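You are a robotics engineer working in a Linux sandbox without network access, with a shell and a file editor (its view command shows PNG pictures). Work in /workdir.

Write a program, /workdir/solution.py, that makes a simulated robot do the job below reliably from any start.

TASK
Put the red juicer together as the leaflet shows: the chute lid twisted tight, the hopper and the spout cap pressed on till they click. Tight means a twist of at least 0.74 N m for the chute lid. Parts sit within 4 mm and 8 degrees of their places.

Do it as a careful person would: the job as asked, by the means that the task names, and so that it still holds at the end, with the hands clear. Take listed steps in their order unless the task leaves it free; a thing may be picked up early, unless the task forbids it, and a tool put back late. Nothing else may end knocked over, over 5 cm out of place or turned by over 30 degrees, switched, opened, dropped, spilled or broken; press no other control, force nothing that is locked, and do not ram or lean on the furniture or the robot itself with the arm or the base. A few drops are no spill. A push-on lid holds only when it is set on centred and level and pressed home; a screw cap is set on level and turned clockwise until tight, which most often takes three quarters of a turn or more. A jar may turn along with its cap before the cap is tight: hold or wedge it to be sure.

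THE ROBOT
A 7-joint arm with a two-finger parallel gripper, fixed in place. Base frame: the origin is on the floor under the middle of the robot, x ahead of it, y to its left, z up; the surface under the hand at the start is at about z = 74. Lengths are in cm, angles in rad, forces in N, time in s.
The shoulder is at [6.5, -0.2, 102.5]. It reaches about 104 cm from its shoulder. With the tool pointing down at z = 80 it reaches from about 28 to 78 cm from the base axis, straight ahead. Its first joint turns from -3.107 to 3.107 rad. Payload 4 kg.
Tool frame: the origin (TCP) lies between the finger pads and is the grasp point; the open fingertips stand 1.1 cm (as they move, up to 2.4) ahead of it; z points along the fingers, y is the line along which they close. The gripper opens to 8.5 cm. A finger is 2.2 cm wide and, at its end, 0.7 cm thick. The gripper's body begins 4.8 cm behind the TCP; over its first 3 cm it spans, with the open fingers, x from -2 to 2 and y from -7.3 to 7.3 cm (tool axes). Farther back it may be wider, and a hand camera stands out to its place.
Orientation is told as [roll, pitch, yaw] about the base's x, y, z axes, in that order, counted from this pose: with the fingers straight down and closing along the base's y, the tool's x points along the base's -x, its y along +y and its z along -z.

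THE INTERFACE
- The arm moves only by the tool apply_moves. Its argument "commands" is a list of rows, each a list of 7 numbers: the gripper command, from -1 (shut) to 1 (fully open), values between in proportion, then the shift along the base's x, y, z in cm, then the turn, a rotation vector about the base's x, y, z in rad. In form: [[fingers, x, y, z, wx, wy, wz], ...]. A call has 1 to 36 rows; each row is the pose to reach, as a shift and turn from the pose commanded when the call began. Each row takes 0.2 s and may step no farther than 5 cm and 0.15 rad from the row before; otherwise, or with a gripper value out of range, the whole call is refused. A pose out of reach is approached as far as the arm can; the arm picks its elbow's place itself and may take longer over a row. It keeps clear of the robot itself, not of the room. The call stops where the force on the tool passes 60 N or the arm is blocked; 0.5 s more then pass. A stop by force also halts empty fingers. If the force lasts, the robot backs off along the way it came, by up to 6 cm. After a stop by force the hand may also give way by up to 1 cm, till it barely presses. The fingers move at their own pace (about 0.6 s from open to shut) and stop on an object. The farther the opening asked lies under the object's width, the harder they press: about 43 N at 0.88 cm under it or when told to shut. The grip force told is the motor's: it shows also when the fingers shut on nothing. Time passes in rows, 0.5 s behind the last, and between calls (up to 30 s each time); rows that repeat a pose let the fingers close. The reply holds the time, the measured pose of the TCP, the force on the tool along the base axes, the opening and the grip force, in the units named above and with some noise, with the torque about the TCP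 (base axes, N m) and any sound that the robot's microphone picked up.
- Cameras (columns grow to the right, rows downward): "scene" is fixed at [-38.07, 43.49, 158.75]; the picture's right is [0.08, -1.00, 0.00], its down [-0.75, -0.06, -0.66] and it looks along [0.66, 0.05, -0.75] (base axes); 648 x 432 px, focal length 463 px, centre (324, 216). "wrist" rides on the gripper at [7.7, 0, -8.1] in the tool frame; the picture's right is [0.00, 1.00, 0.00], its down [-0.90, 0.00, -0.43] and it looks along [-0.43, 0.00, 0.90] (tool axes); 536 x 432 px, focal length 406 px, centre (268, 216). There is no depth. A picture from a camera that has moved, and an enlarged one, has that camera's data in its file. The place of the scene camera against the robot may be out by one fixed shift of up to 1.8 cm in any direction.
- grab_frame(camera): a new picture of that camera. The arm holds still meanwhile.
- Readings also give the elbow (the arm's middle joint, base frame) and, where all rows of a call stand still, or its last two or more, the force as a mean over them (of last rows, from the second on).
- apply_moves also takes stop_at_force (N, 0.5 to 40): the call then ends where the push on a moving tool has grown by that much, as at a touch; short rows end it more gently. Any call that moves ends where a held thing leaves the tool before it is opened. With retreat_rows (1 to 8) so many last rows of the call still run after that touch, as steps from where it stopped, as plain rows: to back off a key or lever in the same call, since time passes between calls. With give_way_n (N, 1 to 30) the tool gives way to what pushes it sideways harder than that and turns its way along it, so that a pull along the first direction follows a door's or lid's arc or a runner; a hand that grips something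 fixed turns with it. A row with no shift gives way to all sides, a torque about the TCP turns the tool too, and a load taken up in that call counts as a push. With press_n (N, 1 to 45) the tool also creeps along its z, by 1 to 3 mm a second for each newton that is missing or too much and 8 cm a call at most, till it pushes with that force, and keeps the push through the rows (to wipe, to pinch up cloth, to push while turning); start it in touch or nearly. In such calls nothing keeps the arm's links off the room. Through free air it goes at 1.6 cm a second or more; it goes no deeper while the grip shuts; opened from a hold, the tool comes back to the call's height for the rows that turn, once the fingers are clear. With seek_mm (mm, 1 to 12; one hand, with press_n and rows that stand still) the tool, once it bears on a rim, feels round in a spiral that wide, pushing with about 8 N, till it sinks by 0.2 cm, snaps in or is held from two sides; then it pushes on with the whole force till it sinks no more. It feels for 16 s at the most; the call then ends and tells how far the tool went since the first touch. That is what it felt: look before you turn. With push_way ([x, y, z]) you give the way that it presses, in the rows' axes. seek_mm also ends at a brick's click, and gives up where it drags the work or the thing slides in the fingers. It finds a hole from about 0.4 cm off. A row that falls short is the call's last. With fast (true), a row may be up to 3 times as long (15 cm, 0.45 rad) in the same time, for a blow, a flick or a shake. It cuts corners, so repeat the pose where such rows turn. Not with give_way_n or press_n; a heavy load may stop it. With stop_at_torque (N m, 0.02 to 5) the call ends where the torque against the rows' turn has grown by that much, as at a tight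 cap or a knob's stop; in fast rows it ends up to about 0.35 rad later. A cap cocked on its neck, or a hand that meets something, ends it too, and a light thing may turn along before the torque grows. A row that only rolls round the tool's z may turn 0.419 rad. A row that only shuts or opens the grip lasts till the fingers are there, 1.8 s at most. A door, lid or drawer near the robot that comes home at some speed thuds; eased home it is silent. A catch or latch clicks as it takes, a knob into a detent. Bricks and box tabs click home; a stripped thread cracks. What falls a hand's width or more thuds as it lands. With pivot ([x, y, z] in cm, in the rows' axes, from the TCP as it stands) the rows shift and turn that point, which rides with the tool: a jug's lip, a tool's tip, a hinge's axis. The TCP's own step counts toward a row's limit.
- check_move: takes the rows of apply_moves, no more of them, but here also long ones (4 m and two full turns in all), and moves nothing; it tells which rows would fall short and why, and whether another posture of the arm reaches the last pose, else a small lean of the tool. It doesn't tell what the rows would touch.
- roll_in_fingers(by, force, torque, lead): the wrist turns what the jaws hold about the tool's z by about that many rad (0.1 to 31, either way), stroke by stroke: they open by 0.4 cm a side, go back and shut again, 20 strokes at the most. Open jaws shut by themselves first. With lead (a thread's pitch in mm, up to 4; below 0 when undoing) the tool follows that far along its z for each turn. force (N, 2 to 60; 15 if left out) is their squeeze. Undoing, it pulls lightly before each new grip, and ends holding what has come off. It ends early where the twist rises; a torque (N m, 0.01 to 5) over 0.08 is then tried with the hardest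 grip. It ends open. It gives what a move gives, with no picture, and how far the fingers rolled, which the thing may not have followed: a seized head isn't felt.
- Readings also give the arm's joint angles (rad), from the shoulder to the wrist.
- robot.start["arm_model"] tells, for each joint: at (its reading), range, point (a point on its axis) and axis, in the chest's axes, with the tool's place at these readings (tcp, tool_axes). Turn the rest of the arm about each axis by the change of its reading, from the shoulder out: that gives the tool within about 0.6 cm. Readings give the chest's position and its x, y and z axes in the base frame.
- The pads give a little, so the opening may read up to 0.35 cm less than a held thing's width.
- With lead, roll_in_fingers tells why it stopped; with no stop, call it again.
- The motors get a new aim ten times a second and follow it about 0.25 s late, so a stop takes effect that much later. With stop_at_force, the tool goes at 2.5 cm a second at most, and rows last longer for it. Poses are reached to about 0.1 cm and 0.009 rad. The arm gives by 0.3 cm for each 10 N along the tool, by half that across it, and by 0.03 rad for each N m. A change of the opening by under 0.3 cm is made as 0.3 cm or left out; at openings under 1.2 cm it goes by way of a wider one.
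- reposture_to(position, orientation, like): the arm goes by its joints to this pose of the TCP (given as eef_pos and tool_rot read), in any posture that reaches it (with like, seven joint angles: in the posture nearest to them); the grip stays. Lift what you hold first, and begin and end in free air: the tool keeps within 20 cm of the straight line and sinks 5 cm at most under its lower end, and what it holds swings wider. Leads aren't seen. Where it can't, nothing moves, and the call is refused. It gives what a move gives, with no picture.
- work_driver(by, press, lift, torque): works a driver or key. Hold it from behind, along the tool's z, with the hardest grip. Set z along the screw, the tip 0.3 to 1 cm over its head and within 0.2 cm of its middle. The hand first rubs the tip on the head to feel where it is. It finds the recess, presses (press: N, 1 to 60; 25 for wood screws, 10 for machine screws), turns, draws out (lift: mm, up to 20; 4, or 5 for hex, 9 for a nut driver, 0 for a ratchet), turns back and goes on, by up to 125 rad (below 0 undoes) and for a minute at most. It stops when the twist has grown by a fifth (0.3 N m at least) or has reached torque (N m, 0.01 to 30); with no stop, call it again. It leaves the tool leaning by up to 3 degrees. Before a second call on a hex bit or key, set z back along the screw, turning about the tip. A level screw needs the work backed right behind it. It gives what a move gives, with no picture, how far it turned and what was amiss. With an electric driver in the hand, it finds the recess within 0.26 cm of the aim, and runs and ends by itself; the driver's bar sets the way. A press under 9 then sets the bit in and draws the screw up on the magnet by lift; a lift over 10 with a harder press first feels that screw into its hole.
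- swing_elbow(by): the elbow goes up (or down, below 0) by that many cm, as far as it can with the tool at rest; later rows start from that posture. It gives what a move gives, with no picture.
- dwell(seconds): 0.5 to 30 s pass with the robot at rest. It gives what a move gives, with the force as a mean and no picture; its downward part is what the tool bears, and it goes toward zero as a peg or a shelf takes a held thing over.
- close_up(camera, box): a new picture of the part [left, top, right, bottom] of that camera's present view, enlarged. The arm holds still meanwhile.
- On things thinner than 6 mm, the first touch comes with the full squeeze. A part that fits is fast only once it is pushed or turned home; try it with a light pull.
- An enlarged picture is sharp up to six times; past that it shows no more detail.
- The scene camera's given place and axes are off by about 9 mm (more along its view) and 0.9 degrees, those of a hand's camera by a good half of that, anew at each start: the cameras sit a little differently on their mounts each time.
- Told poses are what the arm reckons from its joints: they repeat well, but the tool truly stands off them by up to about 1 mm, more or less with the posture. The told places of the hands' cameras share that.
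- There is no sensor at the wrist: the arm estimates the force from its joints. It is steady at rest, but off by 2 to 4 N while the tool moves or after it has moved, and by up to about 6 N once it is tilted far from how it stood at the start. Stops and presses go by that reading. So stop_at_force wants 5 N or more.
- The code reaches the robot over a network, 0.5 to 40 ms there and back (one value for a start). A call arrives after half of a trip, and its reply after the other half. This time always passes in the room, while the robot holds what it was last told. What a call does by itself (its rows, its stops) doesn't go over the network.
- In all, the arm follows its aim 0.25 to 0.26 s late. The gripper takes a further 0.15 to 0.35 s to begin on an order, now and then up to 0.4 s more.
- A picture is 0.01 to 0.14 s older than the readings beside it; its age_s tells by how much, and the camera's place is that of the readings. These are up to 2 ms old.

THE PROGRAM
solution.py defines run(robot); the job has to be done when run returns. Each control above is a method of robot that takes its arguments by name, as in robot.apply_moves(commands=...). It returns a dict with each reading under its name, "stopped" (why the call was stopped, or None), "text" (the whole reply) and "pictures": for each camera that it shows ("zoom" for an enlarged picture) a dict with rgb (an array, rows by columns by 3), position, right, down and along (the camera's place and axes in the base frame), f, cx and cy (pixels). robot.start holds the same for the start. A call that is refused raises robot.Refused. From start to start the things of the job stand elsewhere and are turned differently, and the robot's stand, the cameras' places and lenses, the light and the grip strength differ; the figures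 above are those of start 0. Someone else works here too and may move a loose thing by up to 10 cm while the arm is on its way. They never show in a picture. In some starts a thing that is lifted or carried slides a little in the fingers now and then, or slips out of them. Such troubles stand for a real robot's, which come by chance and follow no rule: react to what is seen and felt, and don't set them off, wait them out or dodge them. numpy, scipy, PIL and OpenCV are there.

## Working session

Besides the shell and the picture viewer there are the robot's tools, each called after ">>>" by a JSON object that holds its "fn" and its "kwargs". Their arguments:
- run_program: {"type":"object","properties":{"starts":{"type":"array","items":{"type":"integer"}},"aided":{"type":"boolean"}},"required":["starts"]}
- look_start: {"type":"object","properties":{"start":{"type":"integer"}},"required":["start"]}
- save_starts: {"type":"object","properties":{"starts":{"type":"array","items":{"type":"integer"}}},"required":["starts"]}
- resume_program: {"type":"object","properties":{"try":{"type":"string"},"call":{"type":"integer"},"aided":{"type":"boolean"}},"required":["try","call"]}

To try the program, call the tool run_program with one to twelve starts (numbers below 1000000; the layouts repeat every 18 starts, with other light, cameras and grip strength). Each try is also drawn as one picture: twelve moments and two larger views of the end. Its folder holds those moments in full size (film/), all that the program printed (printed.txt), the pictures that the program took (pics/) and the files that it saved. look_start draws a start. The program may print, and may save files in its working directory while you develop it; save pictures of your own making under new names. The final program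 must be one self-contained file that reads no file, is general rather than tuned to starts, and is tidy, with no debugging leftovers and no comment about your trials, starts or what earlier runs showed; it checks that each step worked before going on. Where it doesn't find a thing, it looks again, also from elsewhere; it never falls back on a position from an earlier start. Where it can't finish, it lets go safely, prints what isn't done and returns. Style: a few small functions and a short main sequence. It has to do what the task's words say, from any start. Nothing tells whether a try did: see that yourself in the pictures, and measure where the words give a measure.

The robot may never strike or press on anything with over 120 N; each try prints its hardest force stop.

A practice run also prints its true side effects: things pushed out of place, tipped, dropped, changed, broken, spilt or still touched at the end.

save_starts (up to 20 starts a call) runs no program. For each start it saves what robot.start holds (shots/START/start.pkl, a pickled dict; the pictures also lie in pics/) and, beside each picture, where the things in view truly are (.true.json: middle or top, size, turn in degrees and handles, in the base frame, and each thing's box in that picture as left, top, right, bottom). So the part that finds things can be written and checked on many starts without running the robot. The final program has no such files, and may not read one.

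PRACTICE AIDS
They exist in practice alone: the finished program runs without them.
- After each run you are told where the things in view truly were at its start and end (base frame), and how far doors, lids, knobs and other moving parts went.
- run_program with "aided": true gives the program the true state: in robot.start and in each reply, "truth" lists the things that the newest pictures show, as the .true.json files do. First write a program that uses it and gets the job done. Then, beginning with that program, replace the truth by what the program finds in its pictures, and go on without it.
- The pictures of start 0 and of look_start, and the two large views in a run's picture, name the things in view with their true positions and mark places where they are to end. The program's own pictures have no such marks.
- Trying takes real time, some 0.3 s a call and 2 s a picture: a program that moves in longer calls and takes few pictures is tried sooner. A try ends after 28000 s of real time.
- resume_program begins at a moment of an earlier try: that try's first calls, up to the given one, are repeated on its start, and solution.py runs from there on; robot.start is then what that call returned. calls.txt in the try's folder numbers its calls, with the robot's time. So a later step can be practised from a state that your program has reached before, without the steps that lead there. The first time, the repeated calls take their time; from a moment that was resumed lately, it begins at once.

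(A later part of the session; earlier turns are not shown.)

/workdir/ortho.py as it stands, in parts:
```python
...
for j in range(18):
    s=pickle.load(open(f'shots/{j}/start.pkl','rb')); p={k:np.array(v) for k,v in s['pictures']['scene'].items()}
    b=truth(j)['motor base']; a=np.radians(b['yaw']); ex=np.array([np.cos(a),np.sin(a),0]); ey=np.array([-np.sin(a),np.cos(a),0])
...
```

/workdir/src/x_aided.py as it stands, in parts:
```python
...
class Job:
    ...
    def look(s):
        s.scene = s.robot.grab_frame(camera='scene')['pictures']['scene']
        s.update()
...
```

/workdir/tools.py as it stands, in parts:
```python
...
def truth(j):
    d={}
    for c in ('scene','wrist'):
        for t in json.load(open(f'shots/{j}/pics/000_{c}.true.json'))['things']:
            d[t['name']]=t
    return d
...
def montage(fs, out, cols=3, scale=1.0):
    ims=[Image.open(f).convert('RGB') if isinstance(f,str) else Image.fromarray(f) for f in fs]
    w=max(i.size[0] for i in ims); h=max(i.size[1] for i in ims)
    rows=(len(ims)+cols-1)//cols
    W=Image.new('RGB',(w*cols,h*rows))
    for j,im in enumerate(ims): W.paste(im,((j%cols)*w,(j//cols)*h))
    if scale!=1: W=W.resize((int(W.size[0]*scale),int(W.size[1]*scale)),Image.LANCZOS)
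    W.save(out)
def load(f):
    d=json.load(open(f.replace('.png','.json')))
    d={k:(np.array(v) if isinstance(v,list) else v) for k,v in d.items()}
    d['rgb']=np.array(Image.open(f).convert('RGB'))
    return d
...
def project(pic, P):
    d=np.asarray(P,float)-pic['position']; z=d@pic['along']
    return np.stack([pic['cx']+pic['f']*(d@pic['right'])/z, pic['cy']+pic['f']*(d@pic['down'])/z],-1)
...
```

```bash
cd /workdir; mkdir -p old; cp -r src old/src1; rm src/x_aided.py; cat > src/a_model.py <<'E'
"""Put the red juicer together as its leaflet shows. Lengths in cm, angles in rad."""
from dataclasses import dataclass

import cv2
import numpy as np
from scipy.ndimage import gaussian_filter, map_coordinates
from scipy.optimize import least_squares
from scipy.spatial.transform import Rotation

# ---------------------------------------------------------------- the juicer

TABLE = 74.0
BASE = "motor base"


@dataclass
class Grasp:
    """How a part is held: across its axis, or by its wall where an offset is given."""
    top: float            # height of the upper end of the contact
    depth: float          # how far the fingers reach down from there
    width: float          # opening that is read when they hold
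    play: float           # how much wider they open to come near
    offset: float = 0.0   # radius of the wall
    lean: float = 0.0     # slope of the wall
    squeeze: float = 0.0  # opening asked for the hold


@dataclass
class Step:
    """Where a part goes."""
    parent: str
    place: tuple          # of its foot, in the parent's frame
    grasp: Grasp
    turns: int = 36       # in how many ways round it fits
    drop: float = 0.0     # let go this much higher, as the fingers do not fit into the bowl


STEPS = {
    "juice beaker": Step(BASE, (-11.8, 0, 0.6), Grasp(9.5, 2.2, 7.9, 0.6)),
    "pulp beaker": Step(BASE, (11.8, 0, 0.6), Grasp(9.5, 2.2, 7.9, 0.6)),
    "froth sieve": Step("juice beaker", (0, 0, 7.9), Grasp(3.1, 1.1, 7.2, 1.3)),
    "shaft seal": Step(BASE, (0, 0, 12.5), Grasp(1.4, 1.15, 3.05, 2.0, squeeze=2.9)),
    "juicing bowl": Step(BASE, (0, 0, 12.5), Grasp(7.2, 2.5, 0.45, 2.3, offset=5.74), turns=1),
    "spout cap": Step("juicing bowl", (-10.4, 0, 3.0), Grasp(1.8, 1.45, 2.35, 1.9)),
    "wiper cage": Step("juicing bowl", (0, 0, 1.1), Grasp(5.0, 0.9, 0.5, 2.0, offset=5.12), turns=2, drop=2.15),
    "cone strainer": Step("juicing bowl", (0, 0, 1.1), Grasp(5.6, 0.9, 0.5, 1.8, offset=4.23, lean=0.26), drop=1.4),
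    "screw auger": Step(BASE, (0, 0, 14.0), Grasp(8.6, 2.1, 1.9, 2.6)),
    "chute lid": Step("juicing bowl", (0, 0, 6.3), Grasp(10.7, 2.8, 5.45, 2.1)),
    "feed hopper": Step("chute lid", (0, 0, 10.1), Grasp(4.4, 1.0, 0.5, 1.6, offset=4.87)),
    "food pusher": Step("feed hopper", (0, 0, -5.4), Grasp(11.0, 2.2, 3.0, 2.5)),
}

# The room that each part takes up, as upright posts: place along its x, radius, height.
POSTS = {
    BASE: [(0, 6.9, 13.3), (0, 0.7, 16.5), (-11.8, 4.3, 1.0), (11.8, 4.3, 1.0)],
    "juice beaker": [(0, 4.0, 9.5)],
    "pulp beaker": [(0, 4.0, 9.5)],
    "froth sieve": [(0, 4.35, 3.1)],
    "shaft seal": [(0, 1.6, 1.4)],
    "juicing bowl": [(0, 5.9, 7.2), (-10.4, 1.2, 4.2), (-7.5, 1.1, 2.9), (7.5, 2.0, 4.0), (10, 2.0, 4.0)],
    "spout cap": [(0, 1.25, 2.1)],
    "wiper cage": [(0, 5.35, 5.0)],
    "cone strainer": [(0, 4.45, 5.6)],
    "screw auger": [(0, 3.75, 6.0), (0, 1.0, 8.8)],
    "chute lid": [(0, 6.3, 2.0), (0, 4.5, 3.3), (0, 2.7, 11.2)],
    "feed hopper": [(0, 5.1, 4.4)],
    "food pusher": [(0, 2.8, 7.6), (0, 1.5, 11.2)],
}


class Trouble(Exception):
    """A step did not go as it should."""


# ---------------------------------------------------------------- poses

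UP = np.array([0.0, 0.0, 1.0])
FINGERS_DOWN = np.diag([-1.0, 1.0, -1.0, 1.0])
TURNS = np.arange(36) * np.pi / 18


def frame(position=(0, 0, 0), roll=0.0, pitch=0.0, yaw=0.0):
    """A 4 x 4 pose from a place and turns about x, y and z; from arrays, an array of them."""
    angles = np.stack(np.broadcast_arrays(roll, pitch, yaw), -1)
    pose = np.tile(np.eye(4), np.broadcast_shapes(np.shape(position)[:-1], angles.shape[:-1]) + (1, 1))
    pose[..., :3, :3] = Rotation.from_euler("xyz", angles.reshape(-1, 3)).as_matrix().reshape(angles.shape + (3,))
    pose[..., :3, 3] = position
    return pose


def raised(pose, by):
    return frame(by * UP) @ pose


def backed(hand, by):
    return hand @ frame(-by * UP)


def placed(pose, points):
    return np.asarray(points) @ pose[:3, :3].T + pose[:3, 3]


def heading(pose):
    return np.arctan2(pose[1, 0], pose[0, 0])


def unit(vectors):
    return vectors / np.linalg.norm(vectors, axis=-1, keepdims=True)
E
cat > src/b_plan.py <<'E'


# ---------------------------------------------------------------- reach and clearance

SHOULDER = np.array([6.0, 0.0, 102.5])
UPPER_ARM, FOREARM, WRIST_TO_TCP = 42.1, 31.4, 30.95


def tip_ahead(width):
    """How far the fingertips stand ahead of the TCP at this opening."""
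    return 2.4 - 1.3 * (width / 8.5) ** 2


def wrist_and_forearm(hands):
    """For tool poses: the wrist's place from the shoulder, and the forearm's direction with the elbow up."""
    wrist = hands[..., :3, 3] - WRIST_TO_TCP * hands[..., :3, 2] - SHOULDER
    span = np.linalg.norm(wrist, axis=-1, keepdims=True)
    droop = np.arccos(np.clip((span ** 2 + FOREARM ** 2 - UPPER_ARM ** 2) / (2 * span * FOREARM), -1, 1))
    slope = np.arcsin(wrist[..., 2:] / span) - droop
    return wrist, np.cos(slope) * unit(wrist * [1, 1, 0]) + np.sin(slope) * UP


def reachable(hands):
    """Whether the arm gets to these tool poses with its joints clear of their ends."""
    wrist, forearm = wrist_and_forearm(hands)
    bend = np.arccos((forearm * hands[..., :3, 2]).sum(-1))
    hinge = unit(np.cross(forearm, hands[..., :3, 2]))
    roll = np.arccos(np.clip(-(hinge * hands[..., :3, 1]).sum(-1), -1, 1))
    span, away = np.linalg.norm(wrist, axis=-1), np.linalg.norm(wrist[..., :2], axis=-1)
    return (span < 71.5) & (span > 27) & (away > 17) & (bend > 0.35) & (bend < 1.92) & (roll < 2.6)


def hand_balls(width):
    """The hand, its camera and the wrist as balls (x, y, z, radius) in the tool frame."""
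    side, tip = width / 2, tip_ahead(width)
    half = [(0.5, side + 0.4, tip - 0.7, 0.7), (-0.5, side + 0.4, tip - 0.7, 0.7),
            (0, side + 0.4, tip - 2.4, 1.2), (0, side + 1.3, tip - 5.2, 2.0),
            (0, 4.6 + side / 6, -7.0, 2.0), (6.0, 2.5, -16.0, 2.6)]
    middle = [(0, 0, -8.0, 3.2), (8.3, 0, -9.4, 2.3), (-5.3, 0, -11.5, 2.3)]
    middle += [(0, 0, -back, 4.6) for back in (13, 19, 25, 31)]
    return np.array(half + [(x, -y, z, r) for x, y, z, r in half] + middle)


def laden_balls(name, grip):
    """The balls of the hand and of the foot of the part that it holds."""
    foot = [(x + (radius - 1) * np.cos(a), (radius - 1) * np.sin(a), 1.0)
            for x, radius, _ in POSTS[name] for a in TURNS[::3 if radius > 3 else 9]]
    foot = np.c_[placed(np.linalg.inv(grip), foot), np.ones(len(foot))]
    return np.vstack([hand_balls(STEPS[name].grasp.width), foot])


def clearance(hands, balls, posts):
    """For each tool pose: the least gap of the balls and the forearm to upright posts (x, y, radius, top)."""
    wrist, forearm = wrist_and_forearm(hands)
    arm = (SHOULDER + wrist)[..., None, :] - np.array([[8.0], [16], [24], [32]]) * forearm[..., None, :]
    centres = np.einsum("...ij,bj->...bi", hands[..., :3, :3], balls[:, :3]) + hands[..., None, :3, 3]
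    x, y, z = np.moveaxis(np.concatenate([centres, arm], -2), -1, 0)[..., None]
    beside, above = np.hypot(x - posts[:, 0], y - posts[:, 1]) - posts[:, 2], z - posts[:, 3]
    gaps = np.hypot(beside.clip(0), above.clip(0)) + np.maximum(beside, above).clip(None, 0)
    return (gaps.min(-1, initial=99) - np.r_[balls[:, 3], [5.5] * 4]).min(-1)


def coordinates(hands):
    """Place, roll, pitch and yaw of tool poses; the yaw is counted within the wrist's range."""
    angles = Rotation.from_matrix((hands @ FINGERS_DOWN)[..., :3, :3]).as_euler("xyz")
    wrist, _ = wrist_and_forearm(hands)
    bearing = np.arctan2(wrist[..., 1], wrist[..., 0])
    angles[..., 2] = bearing - (bearing - angles[..., 2]) % (2 * np.pi)
    return np.concatenate([hands[..., :3, 3], angles], -1)


def poses(coords):
    """The reverse of coordinates."""
    return frame(coords[..., :3], *np.moveaxis(coords[..., 3:], -1, 0)) @ FINGERS_DOWN


def route(start, goal, balls, posts, walls):
    """Tool poses that go up, straight across and down, as low as clears everything; or None."""
    first, last = coordinates(start), coordinates(goal)
    share = np.linspace(0, 1, 25)
    heights = np.arange(min(first[2], last[2]), 130, 1.0)
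    options = []
    for begin, end in ((0, 1), (0.4, 1), (0, 0.6), (0.8, 1), (0, 0.2), (0.4, 0.6)):
        line = first + share[:, None] * (last - first)
        line[:, 3:] = first[3:] + np.clip((share - begin) / (end - begin), 0, 1)[:, None] * (last - first)[3:]
        grid = np.repeat(line[:, None], len(heights), 1)
        grid[..., 2] = heights
        lowest = np.where(clearance(poses(grid), balls, posts) < 1.5, heights + 1, heights[0]).max(1)
        lowest[[0, -1]] = np.maximum(lowest[[0, -1]], line[[0, -1], 2])
        lowest = np.maximum.reduce([lowest, np.r_[0, lowest[:-1]], np.r_[lowest[1:], 0]])
        line[:, 2] = np.minimum(np.maximum.accumulate(lowest), np.maximum.accumulate(lowest[::-1])[::-1])
        hands = poses(line)
        if reachable(hands)[2:].all():
            gaps = clearance(hands, balls, walls)
            squeeze = min(3.0, gaps[0], gaps[-1]) - gaps.min()
            options.append((squeeze, [*hands, goal]))
            if squeeze < 0.3:
                break
    return min(options, key=lambda option: option[0])[1] if options else None


def grip_pose(grasp, yaw, pitch=0.0, side=1):
    """The tool's pose in the frame of the part that it holds."""
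    depth = (grasp.depth - 1.1 * abs(np.sin(pitch))) / np.cos(pitch)
    contact = frame((0, side * grasp.offset, grasp.top), roll=-side * grasp.lean)
    return backed(frame(yaw=yaw) @ contact @ frame(pitch=pitch) @ FINGERS_DOWN, tip_ahead(grasp.width) - depth)


def rating(ways, balls, posts, walls):
    """The cost of each of several ways (pose along the way, way, 4, 4): low where there is room."""
    gap = clearance(ways, balls, posts).min(0)
    cost = -gap.clip(None, 2.5) - clearance(ways, balls, walls).min(0).clip(-6, 4)
    return np.where(reachable(ways).all(0) & (gap > 0.3), cost, np.inf)


def grip_options(name, pose, seat, rise, posts, posts_at_seat, walls):
    """Pairs of a grip and the seat turned to suit it, best first."""
    step, options = STEPS[name], []
    grasp = step.grasp
    fits = (np.arange(36)[:, None] - np.arange(36)) % (36 // step.turns) == 0
    if step.turns == 1:
        fits &= abs(np.cos(TURNS))[:, None] > 0.6
    for pitch in np.radians(np.arange(-36, 43, 6)):
        for side in (1, -1) if grasp.offset else (1,):
            grips = grip_pose(grasp, TURNS, pitch, side)
            take, put = pose @ grips, raised(seat, step.drop) @ grips
            balls = hand_balls(grasp.width + grasp.play)
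            to_take = rating(np.array([take, backed(take, 4), backed(take, 9), raised(take, 14)]), balls, posts, walls)
            to_put = rating(np.array([put, raised(put, rise + 1), raised(backed(put, 7), 2)]), balls, posts_at_seat, walls)
            yaw_take, yaw_put = coordinates(take)[:, 5], coordinates(put)[:, 5]
            cost = (to_take + 0.15 * abs(yaw_take + 2.3))[:, None] + to_put + 0.15 * abs(yaw_put + 2.3)
            cost += 8 * abs(pitch) + 0.3 * abs(yaw_take[:, None] - yaw_put)
            options += [(cost[i, j], grips[i], TURNS[j] - TURNS[i]) for i, j in np.argwhere(fits & np.isfinite(cost))]
    return [(grip, seat @ frame(yaw=turn)) for _, grip, turn in sorted(options, key=lambda option: option[0])[:40]]


def viewpoint(mount, target, distance, posts, walls, yaw, pitch):
    """A free tool pose, near this yaw and pitch, whose camera looks at the target from that far."""
    yaws, pitches = (grid.ravel() for grid in np.meshgrid(TURNS - np.pi, np.arange(-0.2, 1.1, 0.1)))
    hands = frame(pitch=pitches, yaw=yaw + yaws) @ FINGERS_DOWN
    hands[:, :3, 3] = target - (hands @ mount @ [0, 0, distance, 1])[:, :3]
    cost = rating(hands[None], hand_balls(8.5), posts, walls) + 2 * abs(yaws) + 6 * abs(pitches - pitch)
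    if np.isinf(cost.min()):
        raise Trouble("there is no place to look from")
    return hands[cost.argmin()]
E
cat > src/c_arm.py <<'E'


# ---------------------------------------------------------------- the arm

class Arm:
    """Sends rows to the robot and keeps its newest readings."""

    def __init__(self, robot):
        self.robot = robot
        self.opening = 8.5
        self.holding = False
        self.clicked = False
        self.note(robot.start)

    def note(self, reply):
        self.reply = reply
        self.hand = frame(reply["eef_pos"], *reply["tool_rot"]) @ FINGERS_DOWN
        self.force, self.width = np.array(reply["ft_force"]), reply["grip_width"]
        self.clicked |= any(sound in reply["text"] for sound in ("heard: snap", "heard: click"))
        return reply["stopped"]

    def send(self, moves, **options):
        """Rows of shifts and turns; returns why the arm stopped short, or None."""
        rows = [[self.opening / 4.25 - 1, *map(float, move)] for move in moves]
        return self.note(self.robot.apply_moves(commands=rows, **options))

    def move_to(self, hand):
        turn = Rotation.from_matrix(hand[:3, :3] @ self.hand[:3, :3].T).as_rotvec()
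        return np.r_[hand[:3, 3] - self.hand[:3, 3], turn]

    def follow(self, path, step=3.5, **options):
        """Go through the poses in turn; returns why the arm stopped short, or None."""
        corners = coordinates(np.array([self.hand, *path]))
        if len(path) == 1:
            corners[:, 5] = np.unwrap(corners[:, 5])
        legs = np.diff(corners, axis=0)
        lengths = np.maximum(np.linalg.norm(legs[:, :3], axis=1) / step, np.linalg.norm(legs[:, 3:], axis=1) / 0.11)
        marks = np.r_[0, np.cumsum(lengths + 1e-6)]
        along = np.linspace(0, marks[-1], int(np.ceil(marks[-1])) + 1)[1:]
        hands = poses(np.stack([np.interp(along, marks, column) for column in corners.T], 1))
        for chunk in np.array_split(hands, int(np.ceil(len(hands) / 24))):
            stopped = self.send([self.move_to(hand) for hand in chunk], **options)
            if stopped:
                return stopped
        return None

    def settle(self, hand):
        """Take out what is left of the error at a pose in free air."""
        for _ in range(3):
            error = self.move_to(hand)
            if np.linalg.norm(error[:3]) < 0.08 and np.linalg.norm(error[3:]) < 0.008:
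                return
            self.follow([hand])

    def fingers(self, opening):
        self.opening = min(opening, 8.5)
        self.send([np.zeros(6)])

    def raise_elbow(self):
        """Bring the arm into its plain posture, with the tool at rest."""
        if abs(self.reply["joint angles"][2]) > 0.5:
            self.note(self.robot.swing_elbow(by=10))
E
cat > build.sh <<'E'
cat src/a_model.py src/b_plan.py src/c_arm.py "$@" > solution.py
E
cat > t_plan.py <<'E'
import sys,time
from tools import truth, pickle
exec(open('src/a_model.py').read()); exec(open('src/b_plan.py').read())
def world(j):
    at={}
    for jj in (j,j+18):
      for n,t in truth(jj).items():
        if n in POSTS:
            p=frame([*t['centre'][:2],74],yaw=np.radians(t['yaw']))
            at[n]=p@frame([0,0.35,0]) if n=='juicing bowl' else p
    return at
def posts(at,but=()):
    return np.array([(*placed(p,[x,0,0])[:2],r,p[2,3]+h) for n,p in at.items() if n not in but for x,r,h in POSTS[n]])
if __name__=='__main__':
  for j in map(int,sys.argv[1:]):
    at=world(j); B=at[BASE]
    xm=max(placed(np.linalg.inv(B),p[:3,3])[0]+POSTS[n][0][1] for n,p in at.items())
    walls=np.array([(*placed(B,[max(47,xm+3)+3,y,0])[:2],3,200) for y in range(-15,50,3)])
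    hand=frame(B[:3,3]+[0,0,35],yaw=-2.3)@FINGERS_DOWN; out=[]; t0=time.time()
    for n,s in STEPS.items():
        if n not in at: out.append(n+' MISSING'); at[n]=at[s.parent]@frame(s.place); continue
        seat=at[s.parent]@frame(s.place); P=posts(at,[n]); co=np.hypot(*(P[:,:2]-seat[:2,3]).T)<0.6
        rise=P[co,3].max()+1.6-seat[2,3]
        ops=grip_options(n,at[n],seat,rise,P,P[~co],walls)
        for k,(g,st) in enumerate(ops):
            r1=route(hand,backed(at[n]@g,9),hand_balls(s.grasp.width+s.grasp.play),posts(at),walls)
            r2=r1 and route(raised(at[n]@g,2),raised(st@g,rise),laden_balls(n,g),P,walls)
            if r2: break
        else: out.append(f'{n} FAIL {len(ops)}'); at[n]=seat; continue
        c=coordinates(at[n]@g); b=hand_balls(s.grasp.width+s.grasp.play)
        out.append('%s k%d p%d c%.1f/%.1f w%.1f'%(n.split()[0][:4]+n.split()[1][:2],k,np.degrees(c[4]),min(9,clearance(at[n]@g,b,P)),min(9,clearance(raised(st@g,s.drop),b,P[~co])),min(9,clearance(np.array(r1+r2),b,walls).min())))
        at[n]=st; hand=raised(backed(st@g,7),2+s.drop)
    print(j,'%.0fs'%(time.time()-t0),' | '.join(out))
E
python t_plan.py 0 1 2 3 4 5 6 7 8 9 10 11 12 13 14 15 16 17
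```

```text
0 6s juicbe k0 p0 c4.7/3.0 w9.0 | pulpbe k0 p0 c2.9/3.0 w9.0 | frotsi k0 p5 c6.0/2.8 w5.7 | shafse k0 p0 c3.6/4.3 w9.0 | juicbo k0 p0 c2.6/9.0 w9.0 | spouca k0 p-11 c2.0/2.2 w9.0 | wipeca k0 p0 c6.8/3.2 w9.0 | conest k0 p0 c6.8/2.9 w9.0 | screau k0 p6 c9.0/5.1 w9.0 | chutli k0 p0 c9.0/9.0 w3.6 | feedho k0 p0 c2.7/9.0 w9.0 | foodpu k0 p0 c9.0/9.0 w5.3
1 5s juicbe k0 p5 c5.4/2.5 w9.0 | pulpbe k0 p12 c6.9/2.8 w9.0 | frotsi k0 p0 c2.6/3.0 w9.0 | shafse k0 p-5 c0.4/5.1 w0.2 | juicbo k0 p12 c4.8/9.0 w9.0 | spouca k0 p0 c0.6/2.1 w9.0 | wipeca k0 p0 c8.6/6.9 w9.0 | conest k0 p0 c4.0/2.9 w9.0 | screau k0 p12 c9.0/5.1 w9.0 | chutli k0 p0 c6.3/9.0 w4.3 | feedho k0 p0 c2.5/9.0 w9.0 | foodpu k0 p6 c9.0/9.0 w4.8
2 10s juicbe k0 p24 c8.5/2.6 w9.0 | pulpbe k0 p12 c6.6/2.8 w9.0 | frotsi k0 p0 c3.4/3.0 w9.0 | shafse k0 p0 c2.8/4.3 w9.0 | juicbo k0 p0 c3.2/7.9 w9.0 | spouca k0 p0 c2.8/2.1 w9.0 | wipeca k0 p0 c6.5/3.2 w9.0 | conest k0 p0 c4.8/2.9 w9.0 | screau k7 p30 c5.7/5.5 w6.1 | chutli k4 p30 c9.0/9.0 w9.0 | feedho k0 p0 c2.7/9.0 w9.0 | foodpu k0 p-5 c9.0/9.0 w3.5
3 5s juicbe k0 p12 c6.1/2.8 w9.0 | pulpbe k0 p0 c8.5/3.0 w9.0 | frotsi k0 p0 c2.6/3.0 w9.0 | shafse k0 p0 c1.6/4.5 w-1.2 | juicbo k0 p18 c3.0/8.6 w9.0 | spouca k0 p-11 c2.6/2.2 w9.0 | wipeca k0 p0 c7.0/3.2 w9.0 | conest k0 p0 c3.4/2.9 w9.0 | screau k0 p6 c9.0/5.1 w9.0 | chutli k0 p0 c5.5/9.0 w4.2 | feedho k0 p0 c2.6/9.0 w9.0 | foodpu k0 p6 c9.0/9.0 w5.7
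4 5s juicbe k0 p0 c7.2/3.0 w9.0 | pulpbe k0 p6 c4.7/2.6 w9.0 | frotsi k0 p5 c5.5/3.0 w9.0 | shafse k0 p-18 c3.6/5.1 w3.5 | juicbo k0 p0 c2.7/8.4 w9.0 | spouca k0 p0 c0.5/2.1 w9.0 | wipeca k0 p0 c7.8/3.2 w9.0 | conest k0 p0 c6.8/2.9 w9.0 | screau k0 p18 c3.7/5.2 w9.0 | chutli k0 p0 c6.9/9.0 w3.2 | feedho k0 p0 c7.0/9.0 w9.0 | foodpu k0 p24 c9.0/9.0 w3.1
5 7s juicbe k0 p0 c5.4/3.0 w9.0 | pulpbe k0 p6 c6.9/2.6 w9.0 | frotsi k0 p0 c2.6/3.0 w9.0 | shafse k0 p0 c3.1/4.3 w-2.2 | juicbo k0 p0 c6.5/9.0 w9.0 | spouca k0 p-17 c2.4/2.3 w9.0 | wipeca k0 p0 c6.8/3.2 w9.0 | conest k0 p0 c7.3/2.9 w9.0 | screau k0 p0 c2.6/5.1 w9.0 | chutli k1 p30 c9.0/9.0 w5.9 | feedho k0 p0 c4.7/9.0 w9.0 | foodpu k0 p6 c9.0/9.0 w4.0
6 6s juicbe k0 p0 c7.3/3.0 w9.0 | pulpbe k0 p6 c6.5/2.6 w9.0 | frotsi k0 p18 c6.7/3.1 w9.0 | shafse k0 p-12 c0.9/6.0 w0.0 | juicbo k0 p0 c4.3/9.0 w9.0 | spouca k0 p-5 c0.5/2.1 w9.0 | wipeca k0 p0 c7.0/3.2 w9.0 | conest k0 p0 c2.9/2.9 w9.0 | screau k1 p23 c5.4/5.2 w4.0 | chutli k0 p0 c6.8/9.0 w4.3 | feedho k0 p0 c2.8/9.0 w9.0 | foodpu k0 p5 c9.0/9.0 w5.2
7 5s juicbe k0 p6 c9.0/2.6 w9.0 | pulpbe k0 p0 c4.0/3.0 w9.0 | frotsi k0 p0 c8.5/3.0 w9.0 | shafse k0 p0 c2.9/5.1 w8.5 | juicbo k0 p0 c3.6/9.0 w9.0 | spouca k0 p0 c1.7/2.1 w9.0 | wipeca k0 p0 c5.7/3.2 w9.0 | conest k0 p0 c7.5/2.9 w9.0 | screau k0 p0 c8.0/5.1 w9.0 | chutli k0 p0 c9.0/9.0 w3.4 | feedho k0 p0 c6.9/9.0 w9.0 | foodpu k0 p-6 c9.0/9.0 w3.7
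8 6s juicbe k0 p11 c5.9/2.8 w9.0 | pulpbe k0 p18 c8.4/2.7 w9.0 | frotsi k0 p0 c3.5/3.0 w9.0 | shafse k0 p-5 c2.0/5.1 w1.9 | juicbo k0 p0 c5.4/6.4 w9.0 | spouca k0 p0 c1.0/2.1 w9.0 | wipeca k0 p0 c6.1/3.2 w9.0 | conest k0 p0 c8.5/2.9 w9.0 | screau k1 p30 c9.0/5.2 w9.0 | chutli k0 p-11 c6.2/9.0 w4.1 | feedho k0 p0 c2.4/9.0 w9.0 | foodpu k0 p6 c9.0/9.0 w9.0
9 5s juicbe k0 p5 c3.1/2.6 w9.0 | pulpbe k0 p0 c5.9/3.0 w9.0 | frotsi k0 p-17 c2.7/3.9 w3.9 | shafse k0 p0 c0.9/4.7 w0.0 | juicbo k0 p0 c9.0/6.4 w9.0 | spouca k0 p0 c1.5/2.1 w9.0 | wipeca k0 p0 c7.7/3.2 w9.0 | conest k0 p0 c5.9/2.9 w9.0 | screau k0 p5 c8.5/5.1 w9.0 | chutli k0 p29 c9.0/9.0 w9.0 | feedho k0 p0 c2.4/9.0 w9.0 | foodpu k0 p6 c9.0/9.0 w6.6
10 5s juicbe k0 p0 c6.2/3.0 w9.0 | pulpbe k0 p0 c3.0/3.0 w9.0 | frotsi k0 p18 c3.7/3.1 w6.6 | shafse k0 p-5 c1.5/5.5 w-1.1 | juicbo k0 p0 c5.9/7.9 w9.0 | spouca k0 p0 c0.7/2.1 w9.0 | wipeca k0 p0 c7.3/3.2 w9.0 | conest k0 p0 c5.4/2.9 w9.0 | screau k0 p12 c9.0/5.1 w9.0 | chutli k0 p0 c5.3/9.0 w3.7 | feedho k0 p0 c3.6/9.0 w9.0 | foodpu k0 p5 c9.0/9.0 w5.7
11 6s juicbe k0 p18 c3.6/2.7 w9.0 | pulpbe k0 p12 c2.8/2.8 w9.0 | frotsi k0 p0 c3.8/3.0 w9.0 | shafse k0 p0 c2.7/4.3 w9.0 | juicbo k0 p24 c2.9/9.0 w9.0 | spouca k0 p-18 c2.5/2.3 w9.0 | wipeca k0 p0 c7.8/3.2 w9.0 | conest k0 p0 c2.9/2.9 w9.0 | screau k5 p42 c7.5/5.4 w9.0 | chutli k0 p12 c9.0/9.0 w4.3 | feedho k0 p0 c4.1/9.0 w8.7 | foodpu k0 p-18 c9.0/9.0 w4.1
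12 4s juicbe k0 p6 c5.3/2.6 w9.0 | pulpbe k0 p0 c5.0/3.0 w9.0 | frotsi k0 p11 c6.5/3.1 w9.0 | shafse k0 p-12 c2.6/5.1 w2.2 | juicbo k0 p0 c3.0/6.4 w9.0 | spouca k0 p0 c3.0/2.1 w9.0 | wipeca k0 p0 c3.2/5.1 w9.0 | conest k0 p0 c9.0/2.9 w9.0 | screau k0 p0 c4.1/5.1 w9.0 | chutli k0 p18 c7.4/9.0 w4.4 | feedho k0 p0 c6.4/9.0 w9.0 | foodpu k0 p-5 c9.0/9.0 w4.2
13 4s juicbe k0 p0 c5.9/3.0 w9.0 | pulpbe k0 p0 c3.5/2.3 w9.0 | frotsi k0 p12 c2.7/3.1 w9.0 | shafse k0 p0 c3.0/4.5 w9.0 | juicbo k0 p0 c3.0/6.4 w9.0 | spouca k0 p-18 c1.0/2.3 w9.0 | wipeca k0 p0 c6.5/6.1 w9.0 | conest k0 p0 c9.0/6.3 w9.0 | screau k0 p11 c9.0/5.7 w9.0 | chutli k0 p0 c6.2/9.0 w3.5 | feedho k0 p0 c2.7/9.0 w9.0 | foodpu k0 p0 c7.1/9.0 w9.0
14 4s juicbe k0 p0 c4.0/3.0 w9.0 | pulpbe k0 p0 c7.6/2.3 w9.0 | frotsi k0 p18 c4.9/2.8 w9.0 | shafse k0 p0 c7.2/5.1 w9.0 | juicbo k0 p-6 c3.9/7.1 w9.0 | spouca k0 p-23 c2.7/2.4 w9.0 | wipeca k0 p0 c7.3/6.1 w9.0 | conest k0 p0 c7.9/6.3 w9.0 | screau k0 p0 c9.0/5.5 w9.0 | chutli k0 p0 c5.8/9.0 w3.4 | feedho k0 p0 c4.8/9.0 w9.0 | foodpu k0 p0 c9.0/9.0 w4.5
15 4s juicbe k0 p0 c7.7/3.0 w9.0 | pulpbe k0 p0 c5.5/3.0 w9.0 | frotsi k0 p6 c5.6/2.8 w9.0 | shafse k0 p-17 c2.1/5.5 w1.5 | juicbo k0 p0 c3.7/9.0 w9.0 | spouca k0 p0 c4.0/2.1 w9.0 | wipeca k0 p0 c5.8/3.2 w9.0 | conest k0 p0 c7.3/2.9 w9.0 | screau k0 p12 c9.0/5.1 w9.0 | chutli k0 p0 c7.6/9.0 w3.9 | feedho k0 p0 c5.3/9.0 w9.0 | foodpu k0 p0 c9.0/9.0 w9.0
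16 3s juicbe k0 p29 c6.7/2.6 w9.0 | pulpbe k0 p6 c8.0/2.6 w9.0 | frotsi k0 p5 c3.6/2.8 w9.0 | shafse k0 p24 c3.0/4.4 w7.3 | juicbo k0 p24 c4.5/8.7 w9.0 | spouca k0 p0 c0.6/2.1 w9.0 | wipeca k0 p0 c7.2/3.2 w9.0 | conest k0 p0 c7.2/6.3 w9.0 | screau k0 p5 c9.0/5.1 w9.0 | chutli k0 p0 c8.4/9.0 w3.5 | feedho k0 p0 c3.3/9.0 w9.0 | foodpu k0 p-12 c9.0/9.0 w4.2
17 4s juicbe k0 p0 c5.8/3.0 w9.0 | pulpbe k0 p0 c8.1/3.0 w9.0 | frotsi k0 p18 c7.1/3.1 w9.0 | shafse k0 p0 c2.5/4.3 w-1.4 | juicbo k0 p0 c9.0/7.9 w9.0 | spouca k0 p-5 c1.8/2.1 w9.0 | wipeca k0 p0 c5.5/3.2 w9.0 | conest k0 p0 c6.0/2.9 w9.0 | screau k0 p18 c8.6/5.2 w6.4 | chutli k0 p0 c6.2/9.0 w3.8 | feedho k0 p0 c3.1/9.0 w9.0 | foodpu k0 p0 c9.0/9.0 w6.8
```

```bash
cd /workdir; cat > ov3.py <<'E'
from tools import *
exec(open('src/a_model.py').read())
def ortho(p,B,z,xs,ys):
    X,Y=np.meshgrid(xs,ys); P=placed(B,np.stack([X,Y,0*X+z-74],-1))
    uv=project(p,P).astype(np.float32)-0.5
    return cv2.remap(p['rgb'],uv[...,0],uv[...,1],cv2.INTER_LINEAR)
ims=[]
for j in (24,7,15,17,19,35,21,23):
    s=pickle.load(open(f'shots/{j}/start.pkl','rb')); p=s['pictures']['wrist']
    b=truth(j)['motor base']; B=frame([*b['centre'][:2],74],yaw=np.radians(b['yaw']))
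    xs=np.arange(30,65,0.1); ys=np.arange(20,-50,-0.2)
    a=ortho(p,B,74,xs,ys); c=ortho(p,B,0,xs,ys)
    im=np.vstack([a[:200],c[150:]])
    for x in range(30,65,5): cv2.line(im,(int((x-30)*10),190),(int((x-30)*10),215),(255,0,255),1); cv2.putText(im,str(x),(int((x-30)*10),188),0,0.4,(255,0,255))
    cv2.putText(im,str(j),(5,15),0,0.6,(0,0,255)); ims.append(im)
montage(ims,'pics/m.png',4,1.2)
E
python ov3.py
```

```text
(no output)
```

View /workdir/pics/m.png

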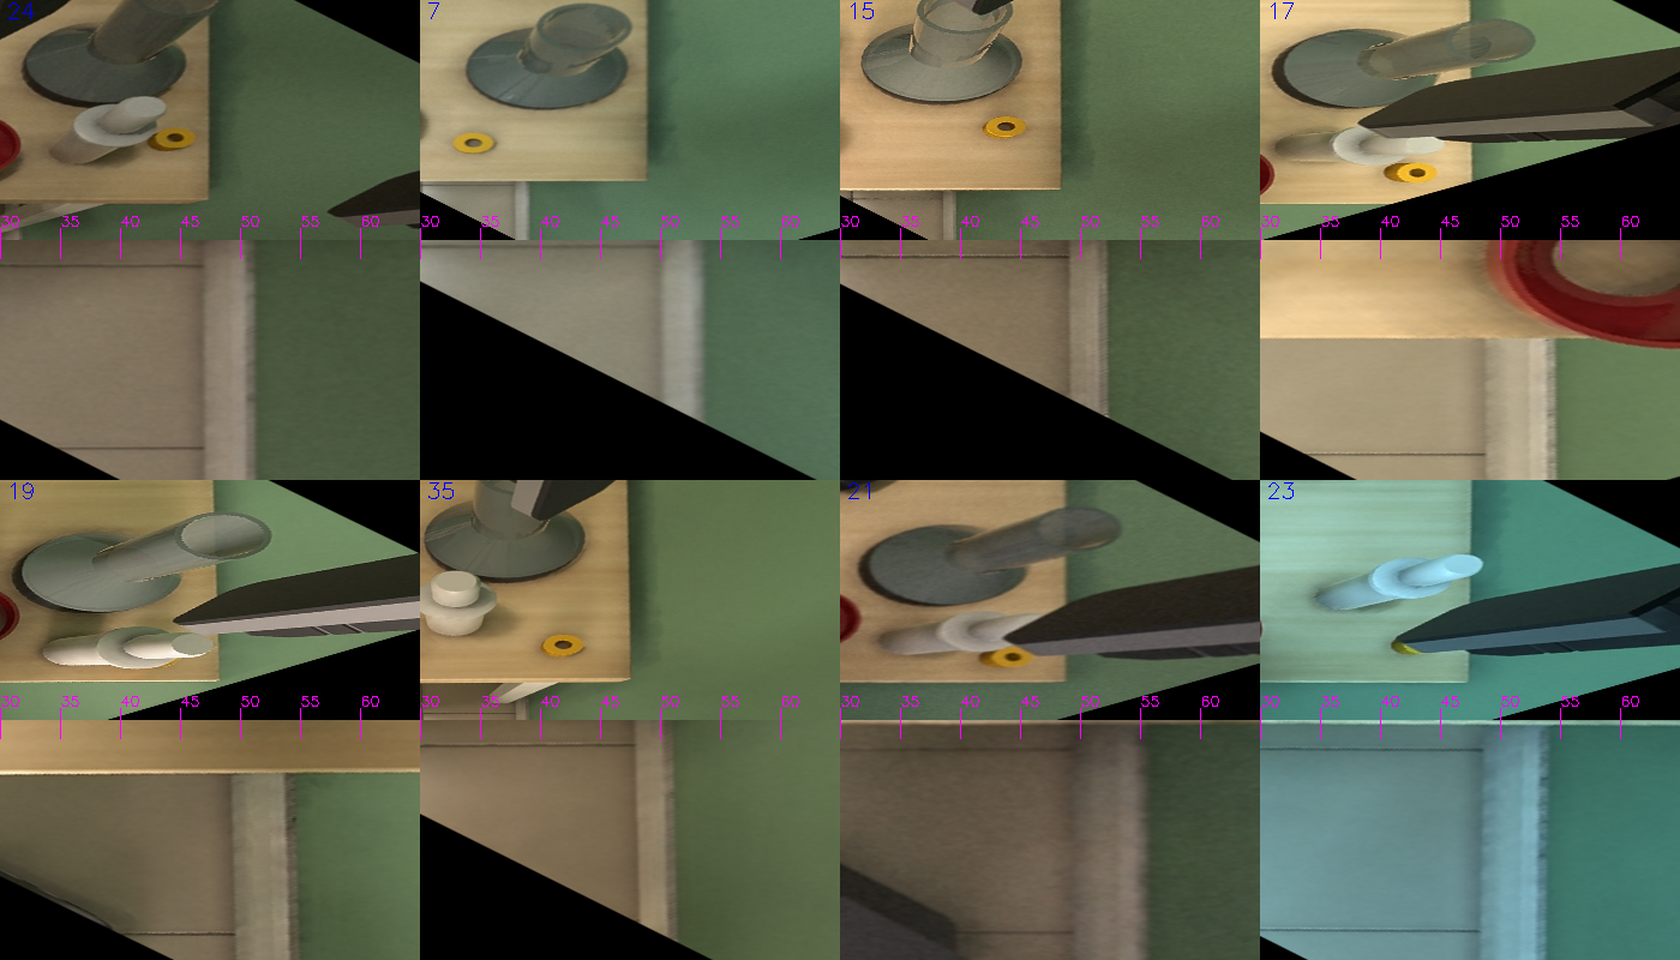

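```bash
cd /workdir; ls; ls src; cat build.sh; cat src/a_model.py
```

```text
ba.py
build.sh
cal0.npy
exp.py
lib0.py
meas.py
old
ortho.py
ov.py
ov2.py
ov3.py
pics
runs
rz.py
shots
solution.py
src
start0
t_plan.py
tools.py
a_model.py
b_plan.py
c_arm.py
dbg.py
y.py
cat src/a_model.py src/b_plan.py src/c_arm.py "$@" > solution.py
"""Put the red juicer together as its leaflet shows. Lengths in cm, angles in rad."""
from dataclasses import dataclass

import cv2
import numpy as np
from scipy.ndimage import gaussian_filter, map_coordinates
from scipy.optimize import least_squares
from scipy.spatial.transform import Rotation

# ---------------------------------------------------------------- the juicer

TABLE = 74.0
BASE = "motor base"


@dataclass
class Grasp:
    """How a part is held: across its axis, or by its wall where an offset is given."""
    top: float            # height of the upper end of the contact
    depth: float          # how far the fingers reach down from there
    width: float          # opening that is read when they hold
    play: float           # how much wider they open to come near
    offset: float = 0.0   # radius of the wall
    lean: float = 0.0     # slope of the wall
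    squeeze: float = 0.0  # opening asked for the hold


@dataclass
class Step:
    """Where a part goes."""
    parent: str
    place: tuple          # of its foot, in the parent's frame
    grasp: Grasp
    turns: int = 36       # in how many ways round it fits
    drop: float = 0.0     # let go this much higher, as the fingers do not fit into the bowl


STEPS = {
    "juice beaker": Step(BASE, (-11.8, 0, 0.6), Grasp(9.5, 2.2, 7.9, 0.6)),
    "pulp beaker": Step(BASE, (11.8, 0, 0.6), Grasp(9.5, 2.2, 7.9, 0.6)),
    "froth sieve": Step("juice beaker", (0, 0, 7.9), Grasp(3.1, 1.1, 7.2, 1.3)),
    "shaft seal": Step(BASE, (0, 0, 12.5), Grasp(1.4, 1.15, 3.05, 2.0, squeeze=2.9)),
    "juicing bowl": Step(BASE, (0, 0, 12.5), Grasp(7.2, 2.5, 0.45, 2.3, offset=5.74), turns=1),
    "spout cap": Step("juicing bowl", (-10.4, 0, 3.0), Grasp(1.8, 1.45, 2.35, 1.9)),
    "wiper cage": Step("juicing bowl", (0, 0, 1.1), Grasp(5.0, 0.9, 0.5, 2.0, offset=5.12), turns=2, drop=2.15),
    "cone strainer": Step("juicing bowl", (0, 0, 1.1), Grasp(5.6, 0.9, 0.5, 1.8, offset=4.23, lean=0.26), drop=1.4),
    "screw auger": Step(BASE, (0, 0, 14.0), Grasp(8.6, 2.1, 1.9, 2.6)),
    "chute lid": Step("juicing bowl", (0, 0, 6.3), Grasp(10.7, 2.8, 5.45, 2.1)),
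    "feed hopper": Step("chute lid", (0, 0, 10.1), Grasp(4.4, 1.0, 0.5, 1.6, offset=4.87)),
    "food pusher": Step("feed hopper", (0, 0, -5.4), Grasp(11.0, 2.2, 3.0, 2.5)),
}

# The room that each part takes up, as upright posts: place along its x, radius, height.
POSTS = {
    BASE: [(0, 6.9, 13.3), (0, 0.7, 16.5), (-11.8, 4.3, 1.0), (11.8, 4.3, 1.0)],
    "juice beaker": [(0, 4.0, 9.5)],
    "pulp beaker": [(0, 4.0, 9.5)],
    "froth sieve": [(0, 4.35, 3.1)],
    "shaft seal": [(0, 1.6, 1.4)],
    "juicing bowl": [(0, 5.9, 7.2), (-10.4, 1.2, 4.2), (-7.5, 1.1, 2.9), (7.5, 2.0, 4.0), (10, 2.0, 4.0)],
    "spout cap": [(0, 1.25, 2.1)],
    "wiper cage": [(0, 5.35, 5.0)],
    "cone strainer": [(0, 4.45, 5.6)],
    "screw auger": [(0, 3.75, 6.0), (0, 1.0, 8.8)],
    "chute lid": [(0, 6.3, 2.0), (0, 4.5, 3.3), (0, 2.7, 11.2)],
    "feed hopper": [(0, 5.1, 4.4)],
    "food pusher": [(0, 2.8, 7.6), (0, 1.5, 11.2)],
}


class Trouble(Exception):
    """A step did not go as it should."""


# ---------------------------------------------------------------- poses

UP = np.array([0.0, 0.0, 1.0])
FINGERS_DOWN = np.diag([-1.0, 1.0, -1.0, 1.0])
TURNS = np.arange(36) * np.pi / 18


def frame(position=(0, 0, 0), roll=0.0, pitch=0.0, yaw=0.0):
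    """A 4 x 4 pose from a place and turns about x, y and z; from arrays, an array of them."""
    angles = np.stack(np.broadcast_arrays(roll, pitch, yaw), -1)
    pose = np.tile(np.eye(4), np.broadcast_shapes(np.shape(position)[:-1], angles.shape[:-1]) + (1, 1))
    pose[..., :3, :3] = Rotation.from_euler("xyz", angles.reshape(-1, 3)).as_matrix().reshape(angles.shape + (3,))
    pose[..., :3, 3] = position
    return pose


def raised(pose, by):
    return frame(by * UP) @ pose


def backed(hand, by):
    return hand @ frame(-by * UP)


def placed(pose, points):
    return np.asarray(points) @ pose[:3, :3].T + pose[:3, 3]


def heading(pose):
    return np.arctan2(pose[1, 0], pose[0, 0])


def unit(vectors):
    return vectors / np.linalg.norm(vectors, axis=-1, keepdims=True)
```

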